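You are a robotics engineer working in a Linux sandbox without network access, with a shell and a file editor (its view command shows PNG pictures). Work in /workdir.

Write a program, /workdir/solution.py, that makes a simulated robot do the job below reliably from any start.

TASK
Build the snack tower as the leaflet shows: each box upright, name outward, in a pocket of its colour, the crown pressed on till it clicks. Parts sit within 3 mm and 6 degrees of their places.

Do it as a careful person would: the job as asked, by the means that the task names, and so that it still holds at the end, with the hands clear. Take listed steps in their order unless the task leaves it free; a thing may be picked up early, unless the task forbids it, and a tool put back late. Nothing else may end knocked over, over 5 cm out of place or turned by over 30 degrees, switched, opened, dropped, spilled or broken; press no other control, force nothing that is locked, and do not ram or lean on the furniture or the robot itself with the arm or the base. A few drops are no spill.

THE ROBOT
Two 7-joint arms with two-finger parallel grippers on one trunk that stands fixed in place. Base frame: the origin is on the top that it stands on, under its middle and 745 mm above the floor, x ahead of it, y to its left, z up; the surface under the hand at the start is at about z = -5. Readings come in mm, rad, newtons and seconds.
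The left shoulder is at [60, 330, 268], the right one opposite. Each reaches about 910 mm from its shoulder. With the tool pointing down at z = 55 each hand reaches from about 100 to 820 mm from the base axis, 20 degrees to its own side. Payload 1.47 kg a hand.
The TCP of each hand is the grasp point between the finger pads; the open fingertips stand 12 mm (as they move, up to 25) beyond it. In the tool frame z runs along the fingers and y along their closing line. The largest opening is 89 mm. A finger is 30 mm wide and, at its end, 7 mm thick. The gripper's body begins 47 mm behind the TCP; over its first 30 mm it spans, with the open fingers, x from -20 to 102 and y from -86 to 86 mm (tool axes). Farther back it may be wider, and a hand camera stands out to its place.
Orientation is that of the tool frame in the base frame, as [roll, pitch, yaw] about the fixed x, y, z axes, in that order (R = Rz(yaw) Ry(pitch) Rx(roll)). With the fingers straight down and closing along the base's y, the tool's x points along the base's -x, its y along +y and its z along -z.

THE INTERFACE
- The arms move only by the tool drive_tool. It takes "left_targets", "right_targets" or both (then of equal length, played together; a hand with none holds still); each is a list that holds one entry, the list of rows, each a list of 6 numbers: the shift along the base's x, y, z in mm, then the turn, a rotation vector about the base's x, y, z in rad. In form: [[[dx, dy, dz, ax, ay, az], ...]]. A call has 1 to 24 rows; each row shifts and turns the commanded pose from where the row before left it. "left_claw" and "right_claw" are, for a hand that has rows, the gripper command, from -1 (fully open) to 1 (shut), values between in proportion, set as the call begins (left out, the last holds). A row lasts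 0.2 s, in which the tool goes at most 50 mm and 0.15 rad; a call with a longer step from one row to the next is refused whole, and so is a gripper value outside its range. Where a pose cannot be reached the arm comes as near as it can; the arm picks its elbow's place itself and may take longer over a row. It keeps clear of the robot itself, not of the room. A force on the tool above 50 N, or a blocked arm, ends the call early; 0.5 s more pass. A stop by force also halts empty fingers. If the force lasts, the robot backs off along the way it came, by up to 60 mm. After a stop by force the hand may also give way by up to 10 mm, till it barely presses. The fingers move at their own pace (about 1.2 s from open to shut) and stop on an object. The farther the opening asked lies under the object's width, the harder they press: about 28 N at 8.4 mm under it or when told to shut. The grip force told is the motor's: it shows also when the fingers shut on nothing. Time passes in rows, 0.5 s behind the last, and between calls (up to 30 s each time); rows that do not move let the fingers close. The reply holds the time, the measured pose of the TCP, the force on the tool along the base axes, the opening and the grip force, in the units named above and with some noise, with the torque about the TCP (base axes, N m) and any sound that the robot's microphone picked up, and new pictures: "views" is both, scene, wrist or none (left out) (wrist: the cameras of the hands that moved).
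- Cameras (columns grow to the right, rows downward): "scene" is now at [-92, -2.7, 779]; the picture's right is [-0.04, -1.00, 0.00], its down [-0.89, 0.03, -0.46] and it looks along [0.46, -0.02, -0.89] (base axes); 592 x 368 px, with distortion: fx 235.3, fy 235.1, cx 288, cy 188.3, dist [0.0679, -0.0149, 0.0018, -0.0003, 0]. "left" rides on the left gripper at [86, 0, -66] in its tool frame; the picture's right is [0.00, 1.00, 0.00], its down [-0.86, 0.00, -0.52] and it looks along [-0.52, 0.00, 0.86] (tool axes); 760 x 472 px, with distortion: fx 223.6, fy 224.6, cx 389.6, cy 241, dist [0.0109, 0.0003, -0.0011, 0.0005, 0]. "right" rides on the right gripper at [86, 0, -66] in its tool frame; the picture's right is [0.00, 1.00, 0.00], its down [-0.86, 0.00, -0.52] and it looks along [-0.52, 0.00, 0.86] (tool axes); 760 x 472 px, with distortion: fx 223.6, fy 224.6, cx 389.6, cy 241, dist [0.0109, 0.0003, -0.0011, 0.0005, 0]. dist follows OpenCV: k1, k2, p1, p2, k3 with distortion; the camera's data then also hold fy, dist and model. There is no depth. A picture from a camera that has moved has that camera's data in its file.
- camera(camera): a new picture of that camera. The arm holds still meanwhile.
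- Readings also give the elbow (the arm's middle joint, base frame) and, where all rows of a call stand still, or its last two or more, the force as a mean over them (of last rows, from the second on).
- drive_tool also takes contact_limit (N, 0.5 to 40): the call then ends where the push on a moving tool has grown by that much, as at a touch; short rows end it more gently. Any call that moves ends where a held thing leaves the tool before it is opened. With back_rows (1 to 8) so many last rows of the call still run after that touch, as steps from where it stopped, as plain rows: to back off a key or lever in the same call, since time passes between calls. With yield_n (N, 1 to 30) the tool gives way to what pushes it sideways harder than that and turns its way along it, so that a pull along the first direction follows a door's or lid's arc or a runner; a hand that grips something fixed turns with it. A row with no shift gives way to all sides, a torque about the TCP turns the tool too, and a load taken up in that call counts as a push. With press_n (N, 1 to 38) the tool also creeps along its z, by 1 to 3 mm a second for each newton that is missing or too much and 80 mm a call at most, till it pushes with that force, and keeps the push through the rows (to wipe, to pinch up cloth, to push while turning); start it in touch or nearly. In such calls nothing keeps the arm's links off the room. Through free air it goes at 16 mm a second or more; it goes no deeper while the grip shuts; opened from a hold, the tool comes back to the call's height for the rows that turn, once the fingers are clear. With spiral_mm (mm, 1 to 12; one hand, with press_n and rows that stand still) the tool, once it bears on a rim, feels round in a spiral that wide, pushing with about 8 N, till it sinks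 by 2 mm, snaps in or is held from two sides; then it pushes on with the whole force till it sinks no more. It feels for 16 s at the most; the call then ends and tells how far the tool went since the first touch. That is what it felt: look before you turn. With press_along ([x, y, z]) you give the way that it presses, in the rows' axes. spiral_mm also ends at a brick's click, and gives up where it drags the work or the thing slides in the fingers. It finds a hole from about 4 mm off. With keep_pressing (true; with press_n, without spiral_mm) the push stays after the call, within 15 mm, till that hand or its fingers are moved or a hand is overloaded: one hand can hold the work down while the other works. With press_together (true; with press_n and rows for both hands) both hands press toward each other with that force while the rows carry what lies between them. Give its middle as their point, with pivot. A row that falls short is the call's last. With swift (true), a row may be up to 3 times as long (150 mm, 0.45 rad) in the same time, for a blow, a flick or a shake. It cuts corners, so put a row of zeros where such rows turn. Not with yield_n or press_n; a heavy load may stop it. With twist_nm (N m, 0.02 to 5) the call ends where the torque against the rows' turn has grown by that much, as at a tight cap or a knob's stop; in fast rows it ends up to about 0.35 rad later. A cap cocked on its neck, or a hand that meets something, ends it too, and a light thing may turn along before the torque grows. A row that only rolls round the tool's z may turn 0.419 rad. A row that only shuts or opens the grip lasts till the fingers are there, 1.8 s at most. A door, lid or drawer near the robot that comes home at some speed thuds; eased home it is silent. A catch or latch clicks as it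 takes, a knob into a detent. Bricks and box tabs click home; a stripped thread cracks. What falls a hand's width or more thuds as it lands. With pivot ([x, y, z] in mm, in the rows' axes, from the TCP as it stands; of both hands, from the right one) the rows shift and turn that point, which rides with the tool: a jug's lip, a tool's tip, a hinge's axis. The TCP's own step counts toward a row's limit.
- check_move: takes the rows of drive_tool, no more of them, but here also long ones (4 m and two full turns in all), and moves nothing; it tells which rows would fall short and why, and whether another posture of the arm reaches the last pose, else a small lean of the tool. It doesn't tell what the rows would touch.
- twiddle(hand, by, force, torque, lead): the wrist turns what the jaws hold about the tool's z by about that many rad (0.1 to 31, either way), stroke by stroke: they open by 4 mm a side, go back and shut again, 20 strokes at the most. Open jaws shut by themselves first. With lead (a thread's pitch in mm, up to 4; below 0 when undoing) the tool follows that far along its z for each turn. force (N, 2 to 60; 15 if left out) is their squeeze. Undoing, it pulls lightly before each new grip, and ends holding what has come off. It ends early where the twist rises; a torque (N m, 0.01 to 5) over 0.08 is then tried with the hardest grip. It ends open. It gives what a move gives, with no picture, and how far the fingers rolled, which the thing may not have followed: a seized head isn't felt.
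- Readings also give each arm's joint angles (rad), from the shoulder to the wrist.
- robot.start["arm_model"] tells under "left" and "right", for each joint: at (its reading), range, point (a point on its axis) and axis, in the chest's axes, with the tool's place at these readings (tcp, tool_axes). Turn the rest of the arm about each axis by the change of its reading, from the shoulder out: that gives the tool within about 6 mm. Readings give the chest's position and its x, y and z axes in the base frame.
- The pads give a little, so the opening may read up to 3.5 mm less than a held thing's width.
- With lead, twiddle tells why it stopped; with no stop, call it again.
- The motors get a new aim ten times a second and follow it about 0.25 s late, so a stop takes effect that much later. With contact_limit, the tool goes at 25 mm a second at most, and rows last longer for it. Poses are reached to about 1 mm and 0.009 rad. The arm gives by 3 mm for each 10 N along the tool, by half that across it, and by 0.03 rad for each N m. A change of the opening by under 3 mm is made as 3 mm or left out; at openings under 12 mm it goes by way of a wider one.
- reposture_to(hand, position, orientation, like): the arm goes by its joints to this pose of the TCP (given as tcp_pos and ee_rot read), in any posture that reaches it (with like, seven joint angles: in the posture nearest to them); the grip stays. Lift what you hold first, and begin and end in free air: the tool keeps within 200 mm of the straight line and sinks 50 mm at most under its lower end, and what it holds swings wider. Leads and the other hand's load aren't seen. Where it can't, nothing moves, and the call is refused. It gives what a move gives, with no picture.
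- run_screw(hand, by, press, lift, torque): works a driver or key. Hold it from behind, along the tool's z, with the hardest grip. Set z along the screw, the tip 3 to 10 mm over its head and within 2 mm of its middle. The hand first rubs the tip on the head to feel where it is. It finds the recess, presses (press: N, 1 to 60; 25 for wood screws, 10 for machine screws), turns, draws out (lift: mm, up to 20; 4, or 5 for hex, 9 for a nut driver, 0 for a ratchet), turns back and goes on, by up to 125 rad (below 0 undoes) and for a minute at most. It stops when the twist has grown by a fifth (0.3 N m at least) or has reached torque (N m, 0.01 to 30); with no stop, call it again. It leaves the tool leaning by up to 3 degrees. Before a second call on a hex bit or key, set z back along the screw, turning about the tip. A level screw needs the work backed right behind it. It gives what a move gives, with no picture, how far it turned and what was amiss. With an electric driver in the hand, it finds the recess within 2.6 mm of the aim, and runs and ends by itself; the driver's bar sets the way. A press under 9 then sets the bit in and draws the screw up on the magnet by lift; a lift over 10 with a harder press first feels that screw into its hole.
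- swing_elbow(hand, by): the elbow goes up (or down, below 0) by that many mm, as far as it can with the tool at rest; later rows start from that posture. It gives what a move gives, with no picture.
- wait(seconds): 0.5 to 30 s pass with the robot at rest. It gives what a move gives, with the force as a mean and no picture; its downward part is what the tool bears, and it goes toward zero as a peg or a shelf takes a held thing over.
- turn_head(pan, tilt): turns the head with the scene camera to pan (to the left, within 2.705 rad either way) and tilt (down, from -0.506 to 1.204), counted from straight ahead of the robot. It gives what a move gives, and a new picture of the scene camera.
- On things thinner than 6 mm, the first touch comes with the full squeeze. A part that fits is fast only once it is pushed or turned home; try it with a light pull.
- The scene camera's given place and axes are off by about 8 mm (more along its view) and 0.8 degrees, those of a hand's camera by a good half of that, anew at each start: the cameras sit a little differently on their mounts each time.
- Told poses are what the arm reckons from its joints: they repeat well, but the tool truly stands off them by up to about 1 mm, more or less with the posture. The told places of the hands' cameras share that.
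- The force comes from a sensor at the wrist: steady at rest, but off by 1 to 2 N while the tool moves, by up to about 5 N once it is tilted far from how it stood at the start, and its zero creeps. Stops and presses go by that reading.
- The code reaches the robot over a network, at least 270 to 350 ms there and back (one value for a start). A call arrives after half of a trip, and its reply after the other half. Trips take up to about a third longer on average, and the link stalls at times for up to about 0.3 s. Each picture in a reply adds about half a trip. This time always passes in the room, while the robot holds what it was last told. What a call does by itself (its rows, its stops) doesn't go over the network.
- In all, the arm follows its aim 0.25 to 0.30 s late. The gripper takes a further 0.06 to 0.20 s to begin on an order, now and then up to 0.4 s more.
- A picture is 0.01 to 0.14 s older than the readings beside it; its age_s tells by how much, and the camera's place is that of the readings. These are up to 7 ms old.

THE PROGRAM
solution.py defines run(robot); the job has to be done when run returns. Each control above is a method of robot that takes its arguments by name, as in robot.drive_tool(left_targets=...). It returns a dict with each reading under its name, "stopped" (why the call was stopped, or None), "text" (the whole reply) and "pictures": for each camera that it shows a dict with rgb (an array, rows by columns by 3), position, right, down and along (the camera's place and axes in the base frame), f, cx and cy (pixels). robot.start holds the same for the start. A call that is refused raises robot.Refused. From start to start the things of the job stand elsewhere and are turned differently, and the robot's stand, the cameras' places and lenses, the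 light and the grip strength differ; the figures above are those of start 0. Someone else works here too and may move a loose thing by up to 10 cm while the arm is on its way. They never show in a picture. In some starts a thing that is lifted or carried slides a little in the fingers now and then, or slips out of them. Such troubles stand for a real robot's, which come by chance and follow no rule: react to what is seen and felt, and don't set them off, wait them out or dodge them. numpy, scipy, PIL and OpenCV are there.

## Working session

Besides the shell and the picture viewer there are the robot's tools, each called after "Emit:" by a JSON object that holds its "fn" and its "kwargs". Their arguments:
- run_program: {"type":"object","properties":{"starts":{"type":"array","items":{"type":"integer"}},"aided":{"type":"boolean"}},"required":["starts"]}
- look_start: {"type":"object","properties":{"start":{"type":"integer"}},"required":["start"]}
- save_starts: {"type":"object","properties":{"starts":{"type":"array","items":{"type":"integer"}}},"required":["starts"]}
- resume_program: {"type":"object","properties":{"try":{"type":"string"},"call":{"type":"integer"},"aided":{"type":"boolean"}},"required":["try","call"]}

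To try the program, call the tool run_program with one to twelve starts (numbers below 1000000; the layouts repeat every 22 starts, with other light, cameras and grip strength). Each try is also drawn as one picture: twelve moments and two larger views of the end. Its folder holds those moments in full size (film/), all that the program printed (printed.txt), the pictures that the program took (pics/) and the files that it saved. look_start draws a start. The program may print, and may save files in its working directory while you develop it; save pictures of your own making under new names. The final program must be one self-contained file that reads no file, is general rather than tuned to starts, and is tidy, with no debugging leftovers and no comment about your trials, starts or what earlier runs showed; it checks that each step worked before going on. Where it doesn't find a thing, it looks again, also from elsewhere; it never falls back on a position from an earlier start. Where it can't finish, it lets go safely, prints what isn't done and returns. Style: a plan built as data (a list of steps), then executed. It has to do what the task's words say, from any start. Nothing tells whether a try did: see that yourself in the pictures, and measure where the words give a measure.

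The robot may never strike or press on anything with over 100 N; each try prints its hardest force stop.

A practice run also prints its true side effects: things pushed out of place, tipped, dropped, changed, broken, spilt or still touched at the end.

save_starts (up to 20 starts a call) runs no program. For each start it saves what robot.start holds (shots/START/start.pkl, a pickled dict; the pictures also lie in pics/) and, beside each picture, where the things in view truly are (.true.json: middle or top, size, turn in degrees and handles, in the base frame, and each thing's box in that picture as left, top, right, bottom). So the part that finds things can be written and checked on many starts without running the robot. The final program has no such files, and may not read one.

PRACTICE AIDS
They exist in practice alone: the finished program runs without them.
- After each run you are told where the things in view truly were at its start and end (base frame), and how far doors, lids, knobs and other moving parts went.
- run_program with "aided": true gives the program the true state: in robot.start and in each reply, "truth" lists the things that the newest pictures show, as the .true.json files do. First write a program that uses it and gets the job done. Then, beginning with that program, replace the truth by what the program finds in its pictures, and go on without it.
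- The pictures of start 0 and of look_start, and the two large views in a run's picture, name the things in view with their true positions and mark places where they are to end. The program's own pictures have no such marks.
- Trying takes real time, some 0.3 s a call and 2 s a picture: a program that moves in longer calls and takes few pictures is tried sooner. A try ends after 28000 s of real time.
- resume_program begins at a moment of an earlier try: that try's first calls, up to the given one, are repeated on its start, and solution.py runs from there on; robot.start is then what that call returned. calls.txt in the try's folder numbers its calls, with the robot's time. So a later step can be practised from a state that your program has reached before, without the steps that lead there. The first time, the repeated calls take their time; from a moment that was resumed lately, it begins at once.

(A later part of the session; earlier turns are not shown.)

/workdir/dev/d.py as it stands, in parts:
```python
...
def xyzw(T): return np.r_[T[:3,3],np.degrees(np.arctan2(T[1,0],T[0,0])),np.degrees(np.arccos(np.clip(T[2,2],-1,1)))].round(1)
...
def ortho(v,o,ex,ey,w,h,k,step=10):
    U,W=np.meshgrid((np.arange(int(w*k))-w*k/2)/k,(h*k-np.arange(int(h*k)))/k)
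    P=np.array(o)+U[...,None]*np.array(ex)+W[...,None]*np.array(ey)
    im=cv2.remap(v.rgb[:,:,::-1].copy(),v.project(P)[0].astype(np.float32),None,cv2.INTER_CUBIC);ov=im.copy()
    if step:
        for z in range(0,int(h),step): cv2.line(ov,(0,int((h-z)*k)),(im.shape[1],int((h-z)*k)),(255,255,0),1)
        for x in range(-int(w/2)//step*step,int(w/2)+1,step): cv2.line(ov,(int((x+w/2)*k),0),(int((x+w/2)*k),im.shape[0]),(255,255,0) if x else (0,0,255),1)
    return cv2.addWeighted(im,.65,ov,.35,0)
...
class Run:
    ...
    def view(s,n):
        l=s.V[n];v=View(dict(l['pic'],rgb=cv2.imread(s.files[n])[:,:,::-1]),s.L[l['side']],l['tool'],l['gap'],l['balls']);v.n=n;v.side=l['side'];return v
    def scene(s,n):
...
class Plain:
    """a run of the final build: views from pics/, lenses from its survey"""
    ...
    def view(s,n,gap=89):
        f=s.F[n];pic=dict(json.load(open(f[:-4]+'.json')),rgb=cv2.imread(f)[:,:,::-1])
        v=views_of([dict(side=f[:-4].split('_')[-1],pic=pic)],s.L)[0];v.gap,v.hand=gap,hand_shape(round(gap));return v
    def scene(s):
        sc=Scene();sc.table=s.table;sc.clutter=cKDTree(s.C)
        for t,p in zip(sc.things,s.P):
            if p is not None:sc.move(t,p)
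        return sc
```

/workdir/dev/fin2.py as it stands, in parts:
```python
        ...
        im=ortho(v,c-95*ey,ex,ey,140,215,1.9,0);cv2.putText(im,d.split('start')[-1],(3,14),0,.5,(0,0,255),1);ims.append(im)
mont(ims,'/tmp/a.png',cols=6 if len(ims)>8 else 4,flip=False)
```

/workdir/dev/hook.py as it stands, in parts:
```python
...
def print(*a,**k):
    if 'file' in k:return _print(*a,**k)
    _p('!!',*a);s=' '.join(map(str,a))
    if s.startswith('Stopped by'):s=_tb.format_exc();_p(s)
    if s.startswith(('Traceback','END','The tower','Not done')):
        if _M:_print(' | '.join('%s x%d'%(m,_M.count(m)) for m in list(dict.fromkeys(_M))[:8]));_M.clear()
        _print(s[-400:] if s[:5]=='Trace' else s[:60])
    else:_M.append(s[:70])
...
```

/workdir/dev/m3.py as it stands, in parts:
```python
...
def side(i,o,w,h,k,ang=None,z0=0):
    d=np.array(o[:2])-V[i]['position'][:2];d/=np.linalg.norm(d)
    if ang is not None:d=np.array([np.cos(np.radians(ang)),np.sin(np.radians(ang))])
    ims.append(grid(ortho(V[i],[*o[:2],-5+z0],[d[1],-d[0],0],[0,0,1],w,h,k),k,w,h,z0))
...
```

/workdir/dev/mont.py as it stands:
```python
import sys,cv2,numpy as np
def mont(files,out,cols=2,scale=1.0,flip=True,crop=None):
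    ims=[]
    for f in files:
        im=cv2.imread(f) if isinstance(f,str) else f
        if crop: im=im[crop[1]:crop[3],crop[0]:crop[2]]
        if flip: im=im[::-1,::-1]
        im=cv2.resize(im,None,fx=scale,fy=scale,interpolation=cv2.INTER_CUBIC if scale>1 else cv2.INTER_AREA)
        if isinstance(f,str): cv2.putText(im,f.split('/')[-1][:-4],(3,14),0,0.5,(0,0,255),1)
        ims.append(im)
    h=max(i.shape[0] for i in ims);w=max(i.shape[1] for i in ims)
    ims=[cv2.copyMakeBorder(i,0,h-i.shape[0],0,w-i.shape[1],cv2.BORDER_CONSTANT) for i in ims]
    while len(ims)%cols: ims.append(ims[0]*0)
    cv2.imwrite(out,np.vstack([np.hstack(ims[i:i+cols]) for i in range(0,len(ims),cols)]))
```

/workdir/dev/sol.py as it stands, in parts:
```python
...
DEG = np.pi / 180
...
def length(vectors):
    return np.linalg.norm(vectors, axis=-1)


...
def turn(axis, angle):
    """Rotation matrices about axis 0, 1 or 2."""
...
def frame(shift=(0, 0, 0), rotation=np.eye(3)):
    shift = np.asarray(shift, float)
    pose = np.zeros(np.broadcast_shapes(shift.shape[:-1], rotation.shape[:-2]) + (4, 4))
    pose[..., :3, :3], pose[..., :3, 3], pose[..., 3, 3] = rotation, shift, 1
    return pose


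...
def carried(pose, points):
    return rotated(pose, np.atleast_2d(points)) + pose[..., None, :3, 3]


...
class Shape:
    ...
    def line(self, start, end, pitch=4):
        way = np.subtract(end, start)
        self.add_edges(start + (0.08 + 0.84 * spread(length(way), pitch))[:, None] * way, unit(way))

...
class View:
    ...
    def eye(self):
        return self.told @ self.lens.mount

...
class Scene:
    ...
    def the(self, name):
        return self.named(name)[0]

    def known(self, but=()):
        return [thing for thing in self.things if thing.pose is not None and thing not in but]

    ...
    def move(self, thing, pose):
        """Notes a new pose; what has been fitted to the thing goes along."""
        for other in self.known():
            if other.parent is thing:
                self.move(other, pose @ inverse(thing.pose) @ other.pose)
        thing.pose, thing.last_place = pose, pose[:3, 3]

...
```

Emit:
{"fn": "run_program", "kwargs": {"starts": [212,213,214,215,216,217,218,219,220,221,226,227]}}

```text
start 212: the program ran to its end; ended at 1220 s after 566 calls; force stops 0; side effects: none; picture: runs/043_start212/film.png
truly, at the start (base frame, mm): tower base middle [298.0, -273.0, 9.0], turned -100.0 degrees; tower drum middle [422.0, 49.0, 41.0], turned 113.0 degrees; upper tier middle [439.0, -486.0, 35.0], turned -96.0 degrees; wafer snack box middle [463.0, -234.0, 31.0], turned -100.0 degrees; cracker snack box middle [303.0, -129.0, 31.0], turned -25.0 degrees; wafer snack box middle [340.0, -44.0, 31.0], turned -123.0 degrees; cracker snack box middle [79.0, -184.0, 31.0], turned 67.0 degrees; wafer snack box middle [117.0, 43.0, 31.0], turned 60.0 degrees; cracker snack box middle [243.0, 82.0, 31.0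], turned -11.0 degrees; wafer snack box middle [171.0, 124.0, 31.0], turned -11.0 degrees; cracker snack box middle [146.0, -64.0, 31.0], turned 122.0 degrees; coconut snack box middle [210.0, 29.0, 25.0], turned 158.0 degrees; coconut snack box middle [165.0, -152.0, 25.0], turned -84.0 degrees; coconut snack box middle [346.0, 78.0, 25.0], turned 8.0 degrees; coconut snack box middle [397.0, -110.0, 25.0], turned 6.0 degrees; large ribbon hoop middle [211.0, -523.0, 13.0], turned -121.0 degrees
truly, at the end (base frame, mm): tower base middle [298.0, -273.0, 9.0], turned -100.0 degrees; tower drum middle [298.0, -273.0, 55.0], turned 80.0 degrees; upper tier middle [299.0, -273.0, 128.0], turned 80.0 degrees; wafer snack box middle [365.0, -284.0, 45.0], turned 81.0 degrees; cracker snack box middle [354.0, -234.0, 45.0], turned 125.0 degrees; wafer snack box middle [231.0, -262.0, 45.0], turned -100.0 degrees; cracker snack box middle [260.0, -218.0, 45.0], turned -145.0 degrees; wafer snack box middle [309.0, -206.0, 45.0], turned 170.0 degrees; cracker snack box middle [243.0, -312.0, 45.0], turned -55.0 degrees; wafer snack box middle [286.0, -340.0, 45.0], turned -10.0 degrees; cracker snack box middle [337.0, -328.0, 45.0], turned 35.0 degrees; coconut snack box middle [263.0, -266.0, 123.0], turned -100.0 degrees; coconut snack box middle [305.0, -237.0, 123.0], turned 170.0 degrees; coconut snack box middle [293.0, -309.0, 123.0], turned -10.0 degrees; coconut snack box middle [335.0, -279.0, 123.0], turned 80.0 degrees; large ribbon hoop middle [296.0, -280.0, 43.0], turned -9.0 degrees
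fit drum: the drum slipped out of the hand
fit purple box: the purple box slipped out of the hand
The tower is built.

start 213: the program ran to its end; ended at 2102 s after 943 calls; force stops 1, the hardest at 50 N; side effects: none; picture: runs/043_start213/film.png
truly, at the start (base frame, mm): tower base middle [329.0, -87.0, 11.0], turned -78.0 degrees; tower drum middle [498.0, 59.0, 44.0], turned -72.0 degrees; upper tier middle [520.0, -247.0, 37.0], turned -84.0 degrees; wafer snack box middle [401.0, -221.0, 34.0], turned 163.0 degrees; cracker snack box middle [426.0, 288.0, 34.0], turned 119.0 degrees; wafer snack box middle [309.0, 87.0, 34.0], turned 122.0 degrees; cracker snack box middle [267.0, 181.0, 34.0], turned 68.0 degrees; wafer snack box middle [522.0, -20.0, 34.0], turned 7.0 degrees; cracker snack box middle [76.0, 182.0, 34.0], turned -15.0 degrees; wafer snack box middle [474.0, -95.0, 34.0], turned -171.0 degrees; cracker snack box middle [545.0, -94.0, 34.0], turned 54.0 degrees; coconut snack box middle [315.0, 224.0, 27.0], turned -62.0 degrees; coconut snack box middle [129.0, 40.0, 27.0], turned 135.0 degrees; coconut snack box middle [388.0, 152.0, 27.0], turned -134.0 degrees; coconut snack box middle [397.0, 66.0, 27.0], turned 157.0 degrees; large ribbon hoop middle [230.0, -329.0, 15.0], turned 94.0 degrees
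truly, at the end (base frame, mm): tower base middle [329.0, -87.0, 11.0], turned -78.0 degrees; tower drum middle [329.0, -86.0, 58.0], turned 12.0 degrees; upper tier middle [329.0, -86.0, 130.0], turned 11.0 degrees; wafer snack box middle [342.0, -153.0, 48.0], turned 11.0 degrees; cracker snack box middle [385.0, -124.0, 48.0], turned 56.0 degrees; wafer snack box middle [396.0, -73.0, 48.0], turned 101.0 degrees; cracker snack box middle [291.0, -144.0, 48.0], turned -34.0 degrees; wafer snack box middle [262.0, -101.0, 48.0], turned -78.0 degrees; cracker snack box middle [366.0, -29.0, 48.0], turned 147.0 degrees; wafer snack box middle [315.0, -21.0, 48.0], turned -168.0 degrees; cracker snack box middle [272.0, -50.0, 48.0], turned -124.0 degrees; coconut snack box middle [323.0, -51.0, 125.0], turned -169.0 degrees; coconut snack box middle [336.0, -122.0, 125.0], turned 11.0 degrees; coconut snack box middle [366.0, -79.0, 125.0], turned 101.0 degrees; coconut snack box middle [293.0, -94.0, 125.0], turned -79.0 degrees; large ribbon hoop middle [323.0, -88.0, 45.0], turned -78.0 degrees
fit purple box: the purple box slipped out of the hand
fit topper: the topper does not go down
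fit topper: a part is no longer where it was
fit topper: a part is no longer where it was
fit topper: a part is no longer where it was
fit topper: a part is no longer where it was
fit topper: a part is no longer where it was
fit topper: a part is no longer where it was
fit topper: a part is no longer where it was
fit topper: the hand missed the topper
fit topper: a part is no longer where it was
fit topper: a part is no longer where it was
fit topper: the topper stands otherwise than it did
fit topper: a part is no longer where it was
fit topper: a part is no longer where it was
fit topper: a part is no longer where it was
fit topper: a part is no longer where it was
fit topper: a part is no longer where it was
fit topper: a part is no longer where it was
fit topper: a part is no longer where it was
fit topper: the hand missed the topper
Not done: fit topper, centre topper, inspect crown

start 214: the program ran to its end; ended at 1202 s after 571 calls; force stops 0; side effects: none; picture: runs/043_start214/film.png
truly, at the start (base frame, mm): tower base middle [298.0, -111.0, 10.0], turned -87.0 degrees; tower drum middle [443.0, 14.0, 42.0], turned -81.0 degrees; upper tier middle [475.0, -284.0, 36.0], turned -82.0 degrees; wafer snack box middle [77.0, -85.0, 32.0], turned -16.0 degrees; cracker snack box middle [366.0, 248.0, 32.0], turned 96.0 degrees; wafer snack box middle [262.0, 161.0, 32.0], turned 70.0 degrees; cracker snack box middle [429.0, 142.0, 32.0], turned 84.0 degrees; wafer snack box middle [436.0, 205.0, 32.0], turned -148.0 degrees; cracker snack box middle [262.0, 88.0, 32.0], turned 110.0 degrees; wafer snack box middle [467.0, -153.0, 32.0], turned -16.0 degrees; cracker snack box middle [203.0, 88.0, 32.0], turned 168.0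 degrees; coconut snack box middle [298.0, 243.0, 26.0], turned 110.0 degrees; coconut snack box middle [358.0, 52.0, 26.0], turned -55.0 degrees; coconut snack box middle [161.0, -155.0, 26.0], turned -16.0 degrees; coconut snack box middle [606.0, 191.0, 26.0], turned -9.0 degrees; large ribbon hoop middle [289.0, -331.0, 14.0], turned -83.0 degrees
truly, at the end (base frame, mm): tower base middle [298.0, -111.0, 10.0], turned -87.0 degrees; tower drum middle [298.0, -111.0, 56.0], turned 93.0 degrees; upper tier middle [298.0, -110.0, 129.0], turned -88.0 degrees; wafer snack box middle [293.0, -43.0, 46.0], turned -176.0 degrees; cracker snack box middle [343.0, -60.0, 46.0], turned 138.0 degrees; wafer snack box middle [366.0, -107.0, 46.0], turned 93.0 degrees; cracker snack box middle [247.0, -66.0, 46.0], turned -133.0 degrees; wafer snack box middle [231.0, -114.0, 46.0], turned -87.0 degrees; cracker snack box middle [253.0, -162.0, 46.0], turned -41.0 degrees; wafer snack box middle [303.0, -179.0, 46.0], turned 4.0 degrees; cracker snack box middle [350.0, -156.0, 46.0], turned 48.0 degrees; coconut snack box middle [335.0, -108.0, 124.0], turned 92.0 degrees; coconut snack box middle [262.0, -112.0, 124.0], turned -88.0 degrees; coconut snack box middle [300.0, -147.0, 124.0], turned 2.0 degrees; coconut snack box middle [297.0, -74.0, 124.0], turned -178.0 degrees; large ribbon hoop middle [292.0, -112.0, 44.0], turned -87.0 degrees
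The tower is built.

start 215: the program ran to its end; ended at 1182 s after 554 calls; force stops 0; side effects: none; picture: runs/043_start215/film.png
truly, at the start (base frame, mm): tower base middle [319.0, -302.0, 7.0], turned 107.0 degrees; tower drum middle [496.0, -271.0, 39.0], turned 2.0 degrees; upper tier middle [573.0, -413.0, 33.0], turned -75.0 degrees; wafer snack box middle [477.0, -145.0, 29.0], turned -121.0 degrees; cracker snack box middle [416.0, -84.0, 29.0], turned -89.0 degrees; wafer snack box middle [286.0, -16.0, 29.0], turned -51.0 degrees; cracker snack box middle [91.0, 75.0, 29.0], turned 171.0 degrees; wafer snack box middle [241.0, 36.0, 29.0], turned 44.0 degrees; cracker snack box middle [470.0, -43.0, 29.0], turned 67.0 degrees; wafer snack box middle [68.0, -103.0, 29.0], turned -122.0 degrees; cracker snack box middle [531.0, -196.0, 29.0], turned 19.0 degrees; coconut snack box middle [142.0, -187.0, 23.0], turned -103.0 degrees; coconut snack box middle [263.0, -108.0, 23.0], turned 80.0 degrees; coconut snack box middle [543.0, -120.0, 23.0], turned -139.0 degrees; coconut snack box middle [329.0, -121.0, 23.0], turned -90.0 degrees; large ribbon hoop middle [405.0, -530.0, 11.0], turned -78.0 degrees
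truly, at the end (base frame, mm): tower base middle [319.0, -302.0, 7.0], turned 107.0 degrees; tower drum middle [319.0, -302.0, 53.0], turned 107.0 degrees; upper tier middle [319.0, -303.0, 126.0], turned -164.0 degrees; wafer snack box middle [338.0, -367.0, 43.0], turned 17.0 degrees; cracker snack box middle [259.0, -271.0, 43.0], turned -118.0 degrees; wafer snack box middle [298.0, -237.0, 43.0], turned -163.0 degrees; cracker snack box middle [287.0, -362.0, 43.0], turned -28.0 degrees; wafer snack box middle [385.0, -282.0, 43.0], turned 107.0 degrees; cracker snack box middle [379.0, -334.0, 43.0], turned 62.0 degrees; wafer snack box middle [253.0, -322.0, 43.0], turned -73.0 degrees; cracker snack box middle [351.0, -242.0, 43.0], turned 152.0 degrees; coconut snack box middle [284.0, -313.0, 121.0], turned -74.0 degrees; coconut snack box middle [355.0, -293.0, 121.0], turned 106.0 degrees; coconut snack box middle [330.0, -338.0, 121.0], turned 16.0 degrees; coconut snack box middle [309.0, -268.0, 121.0], turned -164.0 degrees; large ribbon hoop middle [318.0, -295.0, 41.0], turned -163.0 degrees
fit small hoop: the small hoop stands otherwise than it did
fit crown: a part is no longer where it was
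The tower is built.

start 216: the program ran to its end; ended at 1205 s after 583 calls; force stops 0; side effects: none; picture: runs/043_start216/film.png
truly, at the start (base frame, mm): tower base middle [242.0, -159.0, 7.0], turned -105.0 degrees; tower drum middle [453.0, -59.0, 40.0], turned 99.0 degrees; upper tier middle [423.0, -369.0, 33.0], turned -102.0 degrees; wafer snack box middle [255.0, 166.0, 30.0], turned -128.0 degrees; cracker snack box middle [365.0, 211.0, 30.0], turned -149.0 degrees; wafer snack box middle [293.0, 12.0, 30.0], turned 157.0 degrees; cracker snack box middle [478.0, 201.0, 30.0], turned 97.0 degrees; wafer snack box middle [396.0, 66.0, 30.0], turned 64.0 degrees; cracker snack box middle [473.0, -132.0, 30.0], turned 172.0 degrees; wafer snack box middle [109.0, 19.0, 30.0], turned -173.0 degrees; cracker snack box middle [353.0, 115.0, 30.0], turned 100.0 degrees; coconut snack box middle [211.0, 35.0, 23.0], turned 115.0 degrees; coconut snack box middle [239.0, 111.0, 23.0], turned 172.0 degrees; coconut snack box middle [492.0, 114.0, 23.0], turned -4.0 degrees; coconut snack box middle [170.0, -14.0, 23.0], turned -12.0 degrees; large ribbon hoop middle [239.0, -375.0, 11.0], turned -99.0 degrees
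truly, at the end (base frame, mm): tower base middle [238.0, -152.0, 7.0], turned -105.0 degrees; tower drum middle [238.0, -153.0, 54.0], turned 76.0 degrees; upper tier middle [238.0, -153.0, 126.0], turned -105.0 degrees; wafer snack box middle [304.0, -170.0, 44.0], turned 75.0 degrees; cracker snack box middle [297.0, -119.0, 44.0], turned 120.0 degrees; wafer snack box middle [221.0, -218.0, 44.0], turned -15.0 degrees; cracker snack box middle [205.0, -94.0, 44.0], turned -150.0 degrees; wafer snack box middle [257.0, -87.0, 44.0], turned 165.0 degrees; cracker snack box middle [272.0, -211.0, 44.0], turned 30.0 degrees; wafer snack box middle [172.0, -135.0, 44.0], turned -105.0 degrees; cracker snack box middle [179.0, -186.0, 44.0], turned -60.0 degrees; coconut snack box middle [230.0, -189.0, 121.0], turned -15.0 degrees; coconut snack box middle [274.0, -162.0, 121.0], turned 76.0 degrees; coconut snack box middle [248.0, -118.0, 121.0], turned 165.0 degrees; coconut snack box middle [203.0, -144.0, 121.0], turned -105.0 degrees; large ribbon hoop middle [232.0, -151.0, 41.0], turned -105.0 degrees
The tower is built.

start 217: the program ran to its end; ended at 1230 s after 566 calls; force stops 0; side effects: none; picture: runs/043_start217/film.png
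truly, at the start (base frame, mm): tower base middle [335.0, -1.0, 9.0], turned -82.0 degrees; tower drum middle [504.0, 128.0, 41.0], turned 3.0 degrees; upper tier middle [522.0, -189.0, 34.0], turned -87.0 degrees; wafer snack box middle [136.0, 71.0, 31.0], turned 82.0 degrees; cracker snack box middle [380.0, 166.0, 31.0], turned -104.0 degrees; wafer snack box middle [225.0, 225.0, 31.0], turned -100.0 degrees; cracker snack box middle [85.0, 148.0, 31.0], turned 20.0 degrees; wafer snack box middle [409.0, 295.0, 31.0], turned 171.0 degrees; cracker snack box middle [169.0, -48.0, 31.0], turned -78.0 degrees; wafer snack box middle [257.0, 145.0, 31.0], turned 137.0 degrees; cracker snack box middle [305.0, 319.0, 31.0], turned -3.0 degrees; coconut snack box middle [237.0, 301.0, 24.0], turned 106.0 degrees; coconut snack box middle [426.0, 366.0, 24.0], turned 131.0 degrees; coconut snack box middle [524.0, 22.0, 24.0], turned -127.0 degrees; coconut snack box middle [278.0, 219.0, 24.0], turned 54.0 degrees; large ribbon hoop middle [304.0, -245.0, 12.0], turned -86.0 degrees
truly, at the end (base frame, mm): tower base middle [335.0, -1.0, 9.0], turned -82.0 degrees; tower drum middle [336.0, -1.0, 55.0], turned 8.0 degrees; upper tier middle [336.0, -1.0, 127.0], turned 98.0 degrees; wafer snack box middle [268.0, -10.0, 45.0], turned -82.0 degrees; cracker snack box middle [376.0, 54.0, 45.0], turned 143.0 degrees; wafer snack box middle [326.0, 66.0, 45.0], turned -171.0 degrees; cracker snack box middle [390.0, -42.0, 45.0], turned 53.0 degrees; wafer snack box middle [345.0, -69.0, 45.0], turned 8.0 degrees; cracker snack box middle [295.0, -55.0, 45.0], turned -37.0 degrees; wafer snack box middle [402.0, 8.0, 45.0], turned 98.0 degrees; cracker snack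 box middle [280.0, 40.0, 45.0], turned -126.0 degrees; coconut snack box middle [332.0, 35.0, 122.0], turned -172.0 degrees; coconut snack box middle [342.0, -38.0, 122.0], turned 8.0 degrees; coconut snack box middle [300.0, -7.0, 122.0], turned -82.0 degrees; coconut snack box middle [373.0, 3.0, 122.0], turned 98.0 degrees; large ribbon hoop middle [329.0, -1.0, 42.0], turned -82.0 degrees
The tower is built.

start 218: the program ran to its end; ended at 1470 s after 639 calls; force stops 0; side effects: none; picture: runs/043_start218/film.png
truly, at the start (base frame, mm): tower base middle [285.0, 70.0, 12.0], turned -78.0 degrees; tower drum middle [445.0, 207.0, 44.0], turned -144.0 degrees; upper tier middle [494.0, -120.0, 37.0], turned -78.0 degrees; wafer snack box middle [120.0, -22.0, 34.0], turned 59.0 degrees; cracker snack box middle [182.0, 259.0, 34.0], turned -35.0 degrees; wafer snack box middle [200.0, 319.0, 34.0], turned 9.0 degrees; cracker snack box middle [-10.0, 227.0, 34.0], turned -164.0 degrees; wafer snack box middle [439.0, 8.0, 34.0], turned -179.0 degrees; cracker snack box middle [469.0, 113.0, 34.0], turned -72.0 degrees; wafer snack box middle [91.0, 54.0, 34.0], turned 4.0 degrees; cracker snack box middle [337.0, 273.0, 34.0], turned -91.0 degrees; coconut snack box middle [41.0, 188.0, 27.0], turned 143.0 degrees; coconut snack box middle [156.0, 187.0, 27.0], turned 17.0 degrees; coconut snack box middle [432.0, 61.0, 27.0], turned 117.0 degrees; large ribbon hoop middle [236.0, -186.0, 15.0], turned -16.0 degrees; small ribbon hoop middle [538.0, -258.0, 11.0], turned -74.0 degrees
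truly, at the end (base frame, mm): tower base middle [286.0, 70.0, 12.0], turned -78.0 degrees; tower drum middle [286.0, 70.0, 58.0], turned 102.0 degrees; upper tier middle [286.0, 69.0, 130.0], turned -168.0 degrees; wafer snack box middle [300.0, 3.0, 48.0], turned 13.0 degrees; cracker snack box middle [323.0, 127.0, 48.0], turned 147.0 degrees; wafer snack box middle [272.0, 136.0, 48.0], turned -168.0 degrees; cracker snack box middle [228.0, 106.0, 48.0], turned -123.0 degrees; wafer snack box middle [219.0, 55.0, 48.0], turned -78.0 degrees; cracker snack box middle [249.0, 13.0, 48.0], turned -33.0 degrees; wafer snack box middle [353.0, 84.0, 48.0], turned 102.0 degrees; cracker snack box middle [343.0, 33.0, 48.0], turned 57.0 degrees; coconut snack box middle [279.0, 106.0, 125.0], turned -168.0 degrees; coconut snack box middle [294.0, 34.0, 125.0], turned 12.0 degrees; coconut snack box middle [322.0, 77.0, 125.0], turned 102.0 degrees; coconut snack box middle [250.0, 61.0, 125.0], turned -78.0 degrees; large ribbon hoop middle [279.0, 68.0, 45.0], turned -78.0 degrees
fit green box: the green box slipped out of the hand
fit purple box: there is no clear way for the left arm
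fit purple box: there is no clear way for the left arm
fit purple box: there is no clear way for the left arm
fit purple box: there is no clear way for the left arm
The tower is built.

start 219: the program ran to its end; ended at 1199 s after 539 calls; force stops 0; side effects: none; picture: runs/043_start219/film.png
truly, at the start (base frame, mm): tower base middle [332.0, -25.0, 6.0], turned -83.0 degrees; tower drum middle [309.0, 151.0, 38.0], turned 61.0 degrees; upper tier middle [482.0, -203.0, 31.0], turned -79.0 degrees; wafer snack box middle [99.0, 12.0, 28.0], turned -5.0 degrees; cracker snack box middle [447.0, 149.0, 28.0], turned 178.0 degrees; wafer snack box middle [379.0, 321.0, 28.0], turned -100.0 degrees; cracker snack box middle [268.0, 233.0, 28.0], turned -86.0 degrees; wafer snack box middle [466.0, -10.0, 28.0], turned 118.0 degrees; cracker snack box middle [193.0, 30.0, 28.0], turned 102.0 degrees; wafer snack box middle [473.0, 73.0, 28.0], turned 98.0 degrees; cracker snack box middle [58.0, 134.0, 28.0], turned -166.0 degrees; coconut snack box middle [236.0, 152.0, 21.0], turned 106.0 degrees; coconut snack box middle [383.0, 259.0, 21.0], turned 27.0 degrees; coconut snack box middle [481.0, 342.0, 21.0], turned -63.0 degrees; coconut snack box middle [314.0, 353.0, 21.0], turned -5.0 degrees; large ribbon hoop middle [241.0, -278.0, 9.0], turned -141.0 degrees
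truly, at the end (base frame, mm): tower base middle [332.0, -25.0, 6.0], turned -83.0 degrees; tower drum middle [332.0, -25.0, 52.0], turned 97.0 degrees; upper tier middle [333.0, -25.0, 124.0], turned -173.0 degrees; wafer snack box middle [324.0, 42.0, 42.0], turned -173.0 degrees; cracker snack box middle [278.0, 17.0, 42.0], turned -128.0 degrees; wafer snack box middle [264.0, -32.0, 42.0], turned -83.0 degrees; cracker snack box middle [374.0, 29.0, 42.0], turned 142.0 degrees; wafer snack box middle [399.0, -17.0, 42.0], turned 97.0 degrees; cracker snack box middle [386.0, -67.0, 42.0], turned 52.0 degrees; wafer snack box middle [340.0, -93.0, 42.0], turned 7.0 degrees; cracker snack box middle [290.0, -78.0, 42.0], turned -38.0 degrees; coconut snack box middle [296.0, -30.0, 119.0], turned -83.0 degrees; coconut snack box middle [370.0, -22.0, 119.0], turned 97.0 degrees; coconut snack box middle [337.0, -62.0, 119.0], turned 7.0 degrees; coconut snack box middle [329.0, 11.0, 119.0], turned -173.0 degrees; large ribbon hoop middle [326.0, -26.0, 39.0], turned -84.0 degrees
The tower is built.

start 220: the program ran to its end; ended at 1194 s after 567 calls; force stops 0; side effects: none; picture: runs/043_start220/film.png
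truly, at the start (base frame, mm): tower base middle [293.0, 7.0, 15.0], turned -77.0 degrees; tower drum middle [428.0, 194.0, 48.0], turned 77.0 degrees; upper tier middle [506.0, -117.0, 41.0], turned -77.0 degrees; wafer snack box middle [213.0, 163.0, 37.0], turned -170.0 degrees; cracker snack box middle [269.0, 173.0, 37.0], turned 111.0 degrees; wafer snack box middle [126.0, 27.0, 37.0], turned -55.0 degrees; cracker snack box middle [169.0, 228.0, 37.0], turned 25.0 degrees; wafer snack box middle [179.0, 298.0, 37.0], turned -112.0 degrees; cracker snack box middle [369.0, 402.0, 37.0], turned 99.0 degrees; wafer snack box middle [459.0, 1.0, 37.0], turned -64.0 degrees; cracker snack box middle [110.0, 81.0, 37.0], turned 32.0 degrees; coconut snack box middle [69.0, 198.0, 31.0], turned -138.0 degrees; coconut snack box middle [253.0, 347.0, 31.0], turned -79.0 degrees; coconut snack box middle [424.0, 342.0, 31.0], turned -135.0 degrees; coconut snack box middle [256.0, 233.0, 31.0], turned 179.0 degrees; large ribbon hoop middle [336.0, -205.0, 19.0], turned -77.0 degrees
truly, at the end (base frame, mm): tower base middle [293.0, 7.0, 15.0], turned -77.0 degrees; tower drum middle [294.0, 7.0, 62.0], turned -77.0 degrees; upper tier middle [294.0, 7.0, 134.0], turned 13.0 degrees; wafer snack box middle [227.0, -8.0, 51.0], turned -77.0 degrees; cracker snack box middle [258.0, -51.0, 51.0], turned -32.0 degrees; wafer snack box middle [359.0, 23.0, 51.0], turned 103.0 degrees; cracker snack box middle [235.0, 43.0, 51.0], turned -123.0 degrees; wafer snack box middle [278.0, 73.0, 51.0], turned -167.0 degrees; cracker snack box middle [329.0, 65.0, 51.0], turned 148.0 degrees; wafer snack box middle [309.0, -58.0, 51.0], turned 13.0 degrees; cracker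 snack box middle [351.0, -28.0, 51.0], turned 58.0 degrees; coconut snack box middle [331.0, 15.0, 129.0], turned 103.0 degrees; coconut snack box middle [286.0, 43.0, 129.0], turned -167.0 degrees; coconut snack box middle [302.0, -29.0, 129.0], turned 13.0 degrees; coconut snack box middle [258.0, -1.0, 129.0], turned -77.0 degrees; large ribbon hoop middle [287.0, 5.0, 49.0], turned -77.0 degrees
fit tier: the tier slipped out of the hand
fit crown: a part is no longer where it was
The tower is built.

start 221: the program ran to its end; ended at 1101 s after 505 calls; force stops 0; side effects: none; picture: runs/043_start221/film.png
truly, at the start (base frame, mm): tower base middle [321.0, -371.0, 11.0], turned -89.0 degrees; tower drum middle [500.0, 43.0, 44.0], turned 19.0 degrees; upper tier middle [507.0, -568.0, 37.0], turned -83.0 degrees; wafer snack box middle [374.0, -224.0, 33.0], turned 47.0 degrees; cracker snack box middle [283.0, -79.0, 33.0], turned 32.0 degrees; wafer snack box middle [333.0, -146.0, 33.0], turned 179.0 degrees; cracker snack box middle [312.0, -201.0, 33.0], turned -24.0 degrees; wafer snack box middle [485.0, -248.0, 33.0], turned -102.0 degrees; cracker snack box middle [193.0, -134.0, 33.0], turned -124.0 degrees; wafer snack box middle [551.0, -365.0, 33.0], turned 1.0 degrees; cracker snack box middle [500.0, -33.0, 33.0], turned 175.0 degrees; coconut snack box middle [270.0, -19.0, 27.0], turned 118.0 degrees; coconut snack box middle [225.0, -241.0, 27.0], turned -22.0 degrees; coconut snack box middle [457.0, -184.0, 27.0], turned 46.0 degrees; coconut snack box middle [368.0, -91.0, 27.0], turned -135.0 degrees; large ribbon hoop middle [157.0, -613.0, 15.0], turned 109.0 degrees
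truly, at the end (base frame, mm): tower base middle [321.0, -371.0, 11.0], turned -89.0 degrees; tower drum middle [321.0, -371.0, 58.0], turned -179.0 degrees; upper tier middle [321.0, -371.0, 130.0], turned 1.0 degrees; wafer snack box middle [389.0, -369.0, 47.0], turned 91.0 degrees; cracker snack box middle [369.0, -418.0, 47.0], turned 46.0 degrees; wafer snack box middle [320.0, -303.0, 47.0], turned -179.0 degrees; cracker snack box middle [369.0, -323.0, 47.0], turned 135.0 degrees; wafer snack box middle [322.0, -438.0, 47.0], turned 0.0 degrees; cracker snack box middle [273.0, -418.0, 47.0], turned -44.0 degrees; wafer snack box middle [253.0, -371.0, 47.0], turned -89.0 degrees; cracker snack box middle [272.0, -323.0, 47.0], turned -134.0 degrees; coconut snack box middle [358.0, -371.0, 125.0], turned 91.0 degrees; coconut snack box middle [285.0, -372.0, 125.0], turned -89.0 degrees; coconut snack box middle [322.0, -408.0, 125.0], turned 1.0 degrees; coconut snack box middle [322.0, -334.0, 125.0], turned -179.0 degrees; large ribbon hoop middle [320.0, -364.0, 45.0], turned -180.0 degrees
fit large hoop: the large hoop stands otherwise than it did
The tower is built.

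start 226: the program ran to its end; ended at 1327 s after 633 calls; force stops 0; side effects: none; picture: runs/043_start226/film.png
truly, at the start (base frame, mm): tower base middle [326.0, -225.0, 11.0], turned -85.0 degrees; tower drum middle [426.0, -63.0, 44.0], turned 81.0 degrees; upper tier middle [383.0, -398.0, 37.0], turned -175.0 degrees; wafer snack box middle [189.0, -174.0, 33.0], turned 164.0 degrees; cracker snack box middle [474.0, 122.0, 33.0], turned 84.0 degrees; wafer snack box middle [181.0, -232.0, 33.0], turned 16.0 degrees; cracker snack box middle [490.0, -300.0, 33.0], turned 59.0 degrees; wafer snack box middle [113.0, -175.0, 33.0], turned 45.0 degrees; cracker snack box middle [342.0, -73.0, 33.0], turned 26.0 degrees; wafer snack box middle [250.0, -49.0, 33.0], turned 36.0 degrees; cracker snack box middle [472.0, -217.0, 33.0], turned 27.0 degrees; coconut snack box middle [110.0, -16.0, 27.0], turned 167.0 degrees; coconut snack box middle [206.0, 72.0, 27.0], turned 48.0 degrees; coconut snack box middle [367.0, 118.0, 27.0], turned -179.0 degrees; coconut snack box middle [333.0, 2.0, 27.0], turned -134.0 degrees; large ribbon hoop middle [212.0, -446.0, 15.0], turned 3.0 degrees
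truly, at the end (base frame, mm): tower base middle [326.0, -225.0, 11.0], turned -85.0 degrees; tower drum middle [326.0, -224.0, 58.0], turned 95.0 degrees; upper tier middle [327.0, -224.0, 130.0], turned -85.0 degrees; wafer snack box middle [320.0, -157.0, 47.0], turned -175.0 degrees; cracker snack box middle [370.0, -173.0, 47.0], turned 140.0 degrees; wafer snack box middle [258.0, -230.0, 47.0], turned -85.0 degrees; cracker snack box middle [379.0, -268.0, 47.0], turned 50.0 degrees; wafer snack box middle [394.0, -219.0, 47.0], turned 95.0 degrees; cracker snack box middle [283.0, -276.0, 47.0], turned -40.0 degrees; wafer snack box middle [332.0, -292.0, 47.0], turned 5.0 degrees; cracker snack box middle [274.0, -181.0, 47.0], turned -130.0 degrees; coconut snack box middle [324.0, -188.0, 125.0], turned -175.0 degrees; coconut snack box middle [363.0, -221.0, 125.0], turned 95.0 degrees; coconut snack box middle [331.0, -260.0, 125.0], turned 5.0 degrees; coconut snack box middle [290.0, -227.0, 125.0], turned -85.0 degrees; large ribbon hoop middle [321.0, -225.0, 45.0], turned -85.0 degrees
fit green box: the green box does not go down
The tower is built.

start 227: the program ran to its end; ended at 1174 s after 547 calls; force stops 0; side effects: none; picture: runs/043_start227/film.png
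truly, at the start (base frame, mm): tower base middle [225.0, -392.0, 8.0], turned -102.0 degrees; tower drum middle [404.0, -271.0, 41.0], turned -134.0 degrees; upper tier middle [387.0, -548.0, 34.0], turned -108.0 degrees; wafer snack box middle [41.0, -250.0, 31.0], turned -172.0 degrees; cracker snack box middle [497.0, -58.0, 31.0], turned 51.0 degrees; wafer snack box middle [440.0, -161.0, 31.0], turned -116.0 degrees; cracker snack box middle [403.0, -355.0, 31.0], turned 83.0 degrees; wafer snack box middle [402.0, -437.0, 31.0], turned 43.0 degrees; cracker snack box middle [505.0, -125.0, 31.0], turned 86.0 degrees; wafer snack box middle [254.0, -74.0, 31.0], turned 170.0 degrees; cracker snack box middle [124.0, -235.0, 31.0], turned -60.0 degrees; coconut snack box middle [306.0, -270.0, 24.0], turned 173.0 degrees; coconut snack box middle [234.0, -228.0, 24.0], turned -103.0 degrees; coconut snack box middle [270.0, -126.0, 24.0], turned -131.0 degrees; coconut snack box middle [172.0, -102.0, 24.0], turned 82.0 degrees; small ribbon hoop middle [348.0, -720.0, 8.0], turned -74.0 degrees
truly, at the end (base frame, mm): tower base middle [267.0, -408.0, 8.0], turned -102.0 degrees; tower drum middle [267.0, -408.0, 55.0], turned 168.0 degrees; upper tier middle [267.0, -408.0, 127.0], turned -12.0 degrees; wafer snack box middle [200.0, -395.0, 45.0], turned -102.0 degrees; cracker snack box middle [305.0, -465.0, 45.0], turned 33.0 degrees; wafer snack box middle [253.0, -475.0, 45.0], turned -11.0 degrees; cracker snack box middle [211.0, -446.0, 45.0], turned -57.0 degrees; wafer snack box middle [334.0, -422.0, 45.0], turned 78.0 degrees; cracker snack box middle [324.0, -371.0, 45.0], turned 123.0 degrees; wafer snack box middle [281.0, -341.0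, 45.0], turned 168.0 degrees; cracker snack box middle [229.0, -352.0, 45.0], turned -146.0 degrees; coconut snack box middle [260.0, -444.0, 122.0], turned -12.0 degrees; coconut snack box middle [232.0, -400.0, 122.0], turned -102.0 degrees; coconut snack box middle [303.0, -415.0, 122.0], turned 78.0 degrees; coconut snack box middle [275.0, -372.0, 122.0], turned 168.0 degrees; large ribbon hoop middle [265.0, -413.0, 42.0], turned -5.0 degrees
The tower is built.
```

```bash
cd /workdir; cd dev; export OMP_NUM_THREADS=1; cat > t133.py <<'EOF'
from d import *
R=Plain('043_start227');sc=R.scene()
b=sc.the('base');sc.move(b,frame((267,-408,sc.table),turn(2,-12*DEG)))
print([(t.name,xyzw(t.pose)) for t in sc.known() if 'box' not in t.name])
ims=[]
for n in R.N[22:]:
    v=R.view(n);print(n,v.side[0],xyzw(v.tool)[:4].round(),end=' | ')
    d=length(v.eye[:2,3]-b.pose[:2,3])
    if n>280 and d<260:
        im=ortho(v,carried(b.pose,np.array([0,-115,55.])),b.pose[:3,0],b.pose[:3,1],130,75,2,0);cv2.line(im,(130,0),(130,150),(0,0,255),1);cv2.putText(im,str(n),(3,14),0,.5,(0,0,255),1);ims.append(im)
mont(ims,'/tmp/a.png',cols=6,flip=False)
EOF
python t133.py
```

```text
[('base', array([ 267. , -408. ,   -6.1,  -12. ,    0. ])), ('tier', array([ 386.1, -548.4,   -6.4,   71.9,    0. ])), ('large hoop', array([  96.8, -613.9,   -5.9, -110.9,    0. ])), ('small hoop', array([ 352.8, -717.7,   -6.4,  -74.8,    0. ])), ('drum', array([ 403.2, -270.8,   -6.2,   46.1,    0. ])), ('crown', array([  51.4, -434.6,   -6.4,   37.5,    0. ])), ('holder', array([ 375.8, -125.3,   -7. ,  -98.5,    0. ])), ('topper', array([ 376. , -125.6,    5. ,  -98.1,    2.2]))]
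85 r [ 406. -268.  180.   46.] | 87 r [ 405. -268.  116.   46.] | 95 r [ 268. -408.  194.  -12.] | 97 r [ 269. -408.  103.  -12.] | 104 r [ 269. -408.  194.  -12.] | 109 r [ 401. -437.  183. -137.] | 111 r [ 400. -437.  103. -137.] | 118 r [ 333. -422.  197. -102.] | 120 r [ 333. -422.  106. -102.] | 127 r [ 333. -422.  197. -102.] | 131 r [ 438. -166.  183. -116.] | 133 r [ 438. -165.  103. -116.] | 140 r [ 256. -476.  197.  -12.] | 143 r [ 256. -475.  104.  -12.] | 149 r [ 257. -476.  198.  -12.] | 154 r [258. -74. 183. 169.] | 156 r [257. -76. 103. 170.] | 163 r [ 284. -342.  197.  168.] | 165 r [ 284. -342.  106.  168.] | 172 r [ 284. -343.  198.  168.] | 177 r [  38. -235.  140.   98.] | 179 r [  38. -236.   85.   98.] | 188 r [ 260. -625.  141.  -90.] | 190 r [ 260. -626.   33.  -90.] | 194 r [ 260. -625.  140.  -90.] | 199 r [ 260. -607.  182.   90.] | 201 r [ 260. -606.  102.   90.] | 207 r [ 203. -396.  197.  -12.] | 210 r [ 203. -395.  104.  -12.] | 216 r [ 202. -395.  195.  -12.] | 220 r [496. -58. 183.  51.] | 223 r [496. -57. 103.  51.] | 230 r [ 303. -465.  197.   33.] | 232 r [ 303. -465.  107.   33.] | 239 r [ 304. -465.  198.   33.] | 244 r [ 506. -125.  183.  -94.] | 246 r [ 505. -126.  104.  -94.] | 254 r [ 322. -371.  198.  -57.] | 256 r [ 322. -371.  105.  -57.] | 263 r [ 322. -371.  197.  -57.] | 267 r [ 404. -351.  183.  -97.] | 269 r [ 403. -352.  104.  -97.] | 275 r [ 211. -449.  196.  123.] | 278 r [ 211. -449.  105.  124.] | 284 r [ 212. -448.  198.  123.] | 293 l [ 121. -232.  182.  121.] | 295 l [ 122. -231.  103.  120.] | 306 l [ 232. -350.  197.   33.] | 309 l [ 234. -349.  105.   33.] | 315 l [ 233. -349.  196.   33.] | 320 r [ 277. -454.  170.  -78.] | 322 r [ 301. -376.  170.   42.] | 327 r [   5. -579.  151.  -21.] | 329 r [   5. -579.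   70.  -21.] | 335 r [ 246. -504.  181.   78.] | 337 r [ 246. -504.  133.   78.] | 341 r [ 246. -504.  113.   78.] | 347 r [ 246. -504.  181.   78.] | 350 r [ 208. -490.  200.  144.] | 352 r [ 298. -441.  200.  -46.] | 354 r [ 279. -363.  199.   74.] | 359 r [ 385. -552.  177. -108.] | 361 r [ 385. -552.  103. -108.] | 367 r [ 270. -408.  270.  -12.] | 369 r [ 270. -409.  177.  -11.] | 377 r [ 271. -408.  265.  -13.] | 381 r [ 270. -126.  169.  139.] | 383 r [ 270. -126.   89.  139.] | 389 r [ 302. -415.  267.  -12.] | 391 r [ 302. -415.  174.  -12.] | 398 r [ 302. -415.  267.  -12.] | 402 r [ 237. -229.  168.  -13.] | 404 r [ 237. -229.   90.  -14.] | 410 r [ 233. -400.  267.  -12.] | 412 r [ 233. -400.  176.  -12.] | 418 r [ 233. -400.  268.  -12.] | 424 l [ 184. -104.  168.   -8.] | 426 l [ 185. -104.   89.   -8.] | 432 l [ 276. -360.  267.   77.] | 434 l [ 276. -360.  174.   77.] | 441 l [ 276. -360.  266.   78.] | 449 r [ 306. -258.  169.   82.] | 451 r [ 307. -258.   89.   83.] | 458 r [ 256. -456.  266. -103.] | 460 r [ 256. -456.  175. -103.] | 467 r [ 256. -456.  267. -102.] | 470 r [ 310. -422.  262.  -19.] | 472 r [ 256. -362.  262.  101.] | 474 r [ 231. -438.  262. -139.] | 478 r [ 326. -765.  145.  151.] | 480 r [ 326. -765.   63.  150.] | 486 r [ 295. -453.  296. -147.] | 489 r [ 296. -454.  196. -147.] | 493 r [ 296. -454.  182. -146.] | 496 r [ 296. -454.  297. -146.] | 499 r [ 257. -454.  281. -101.] | 501 r [ 309. -393.  282.   19.] | 503 r [ 251. -308.  281. -171.] | 507 r [ 267. -475.  260.   89.] | 509 r [ 267. -474.  180.   90.] | 518 r [ 252. -477.  256.   78.] | 521 r [ 232. -439.  280. -138.] | 523 r [ 311. -422.  280.  -18.] | 525 r [ 257. -362.  280.  102.] | 529 r [  50. -442.  139.  -97.] | 531 r [  51. -442.   58.  -97.] | 537 r [ 273. -409.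  303.  -12.] | 539 r [ 274. -409.  205.  -11.] | 546 r [ 274. -409.  304.  -11.] | 550 r [ 267. -408.  333.   78.] | 552 r [ 267. -408.  252.   78.] | 568 r [ 372. -125.  204.  -98.] | 570 r [ 373. -125.  131.  -99.] | 576 r [ 267. -408.  370.  -12.] | 579 r [ 267. -408.  279.  -12.] | 585 r [ 267. -408.  370.  -12.] | 588 r [ 281. -452.  349.  -72.] | 590 r [ 298. -373.  348.   48.] | 592 r [ 221. -398.  349.  168.] | 594 r [ 228. -435.  335. -145.] | 596 r [ 309. -427.  335.  -25.] | 598 r [ 262. -361.  335.   95.] | 
```

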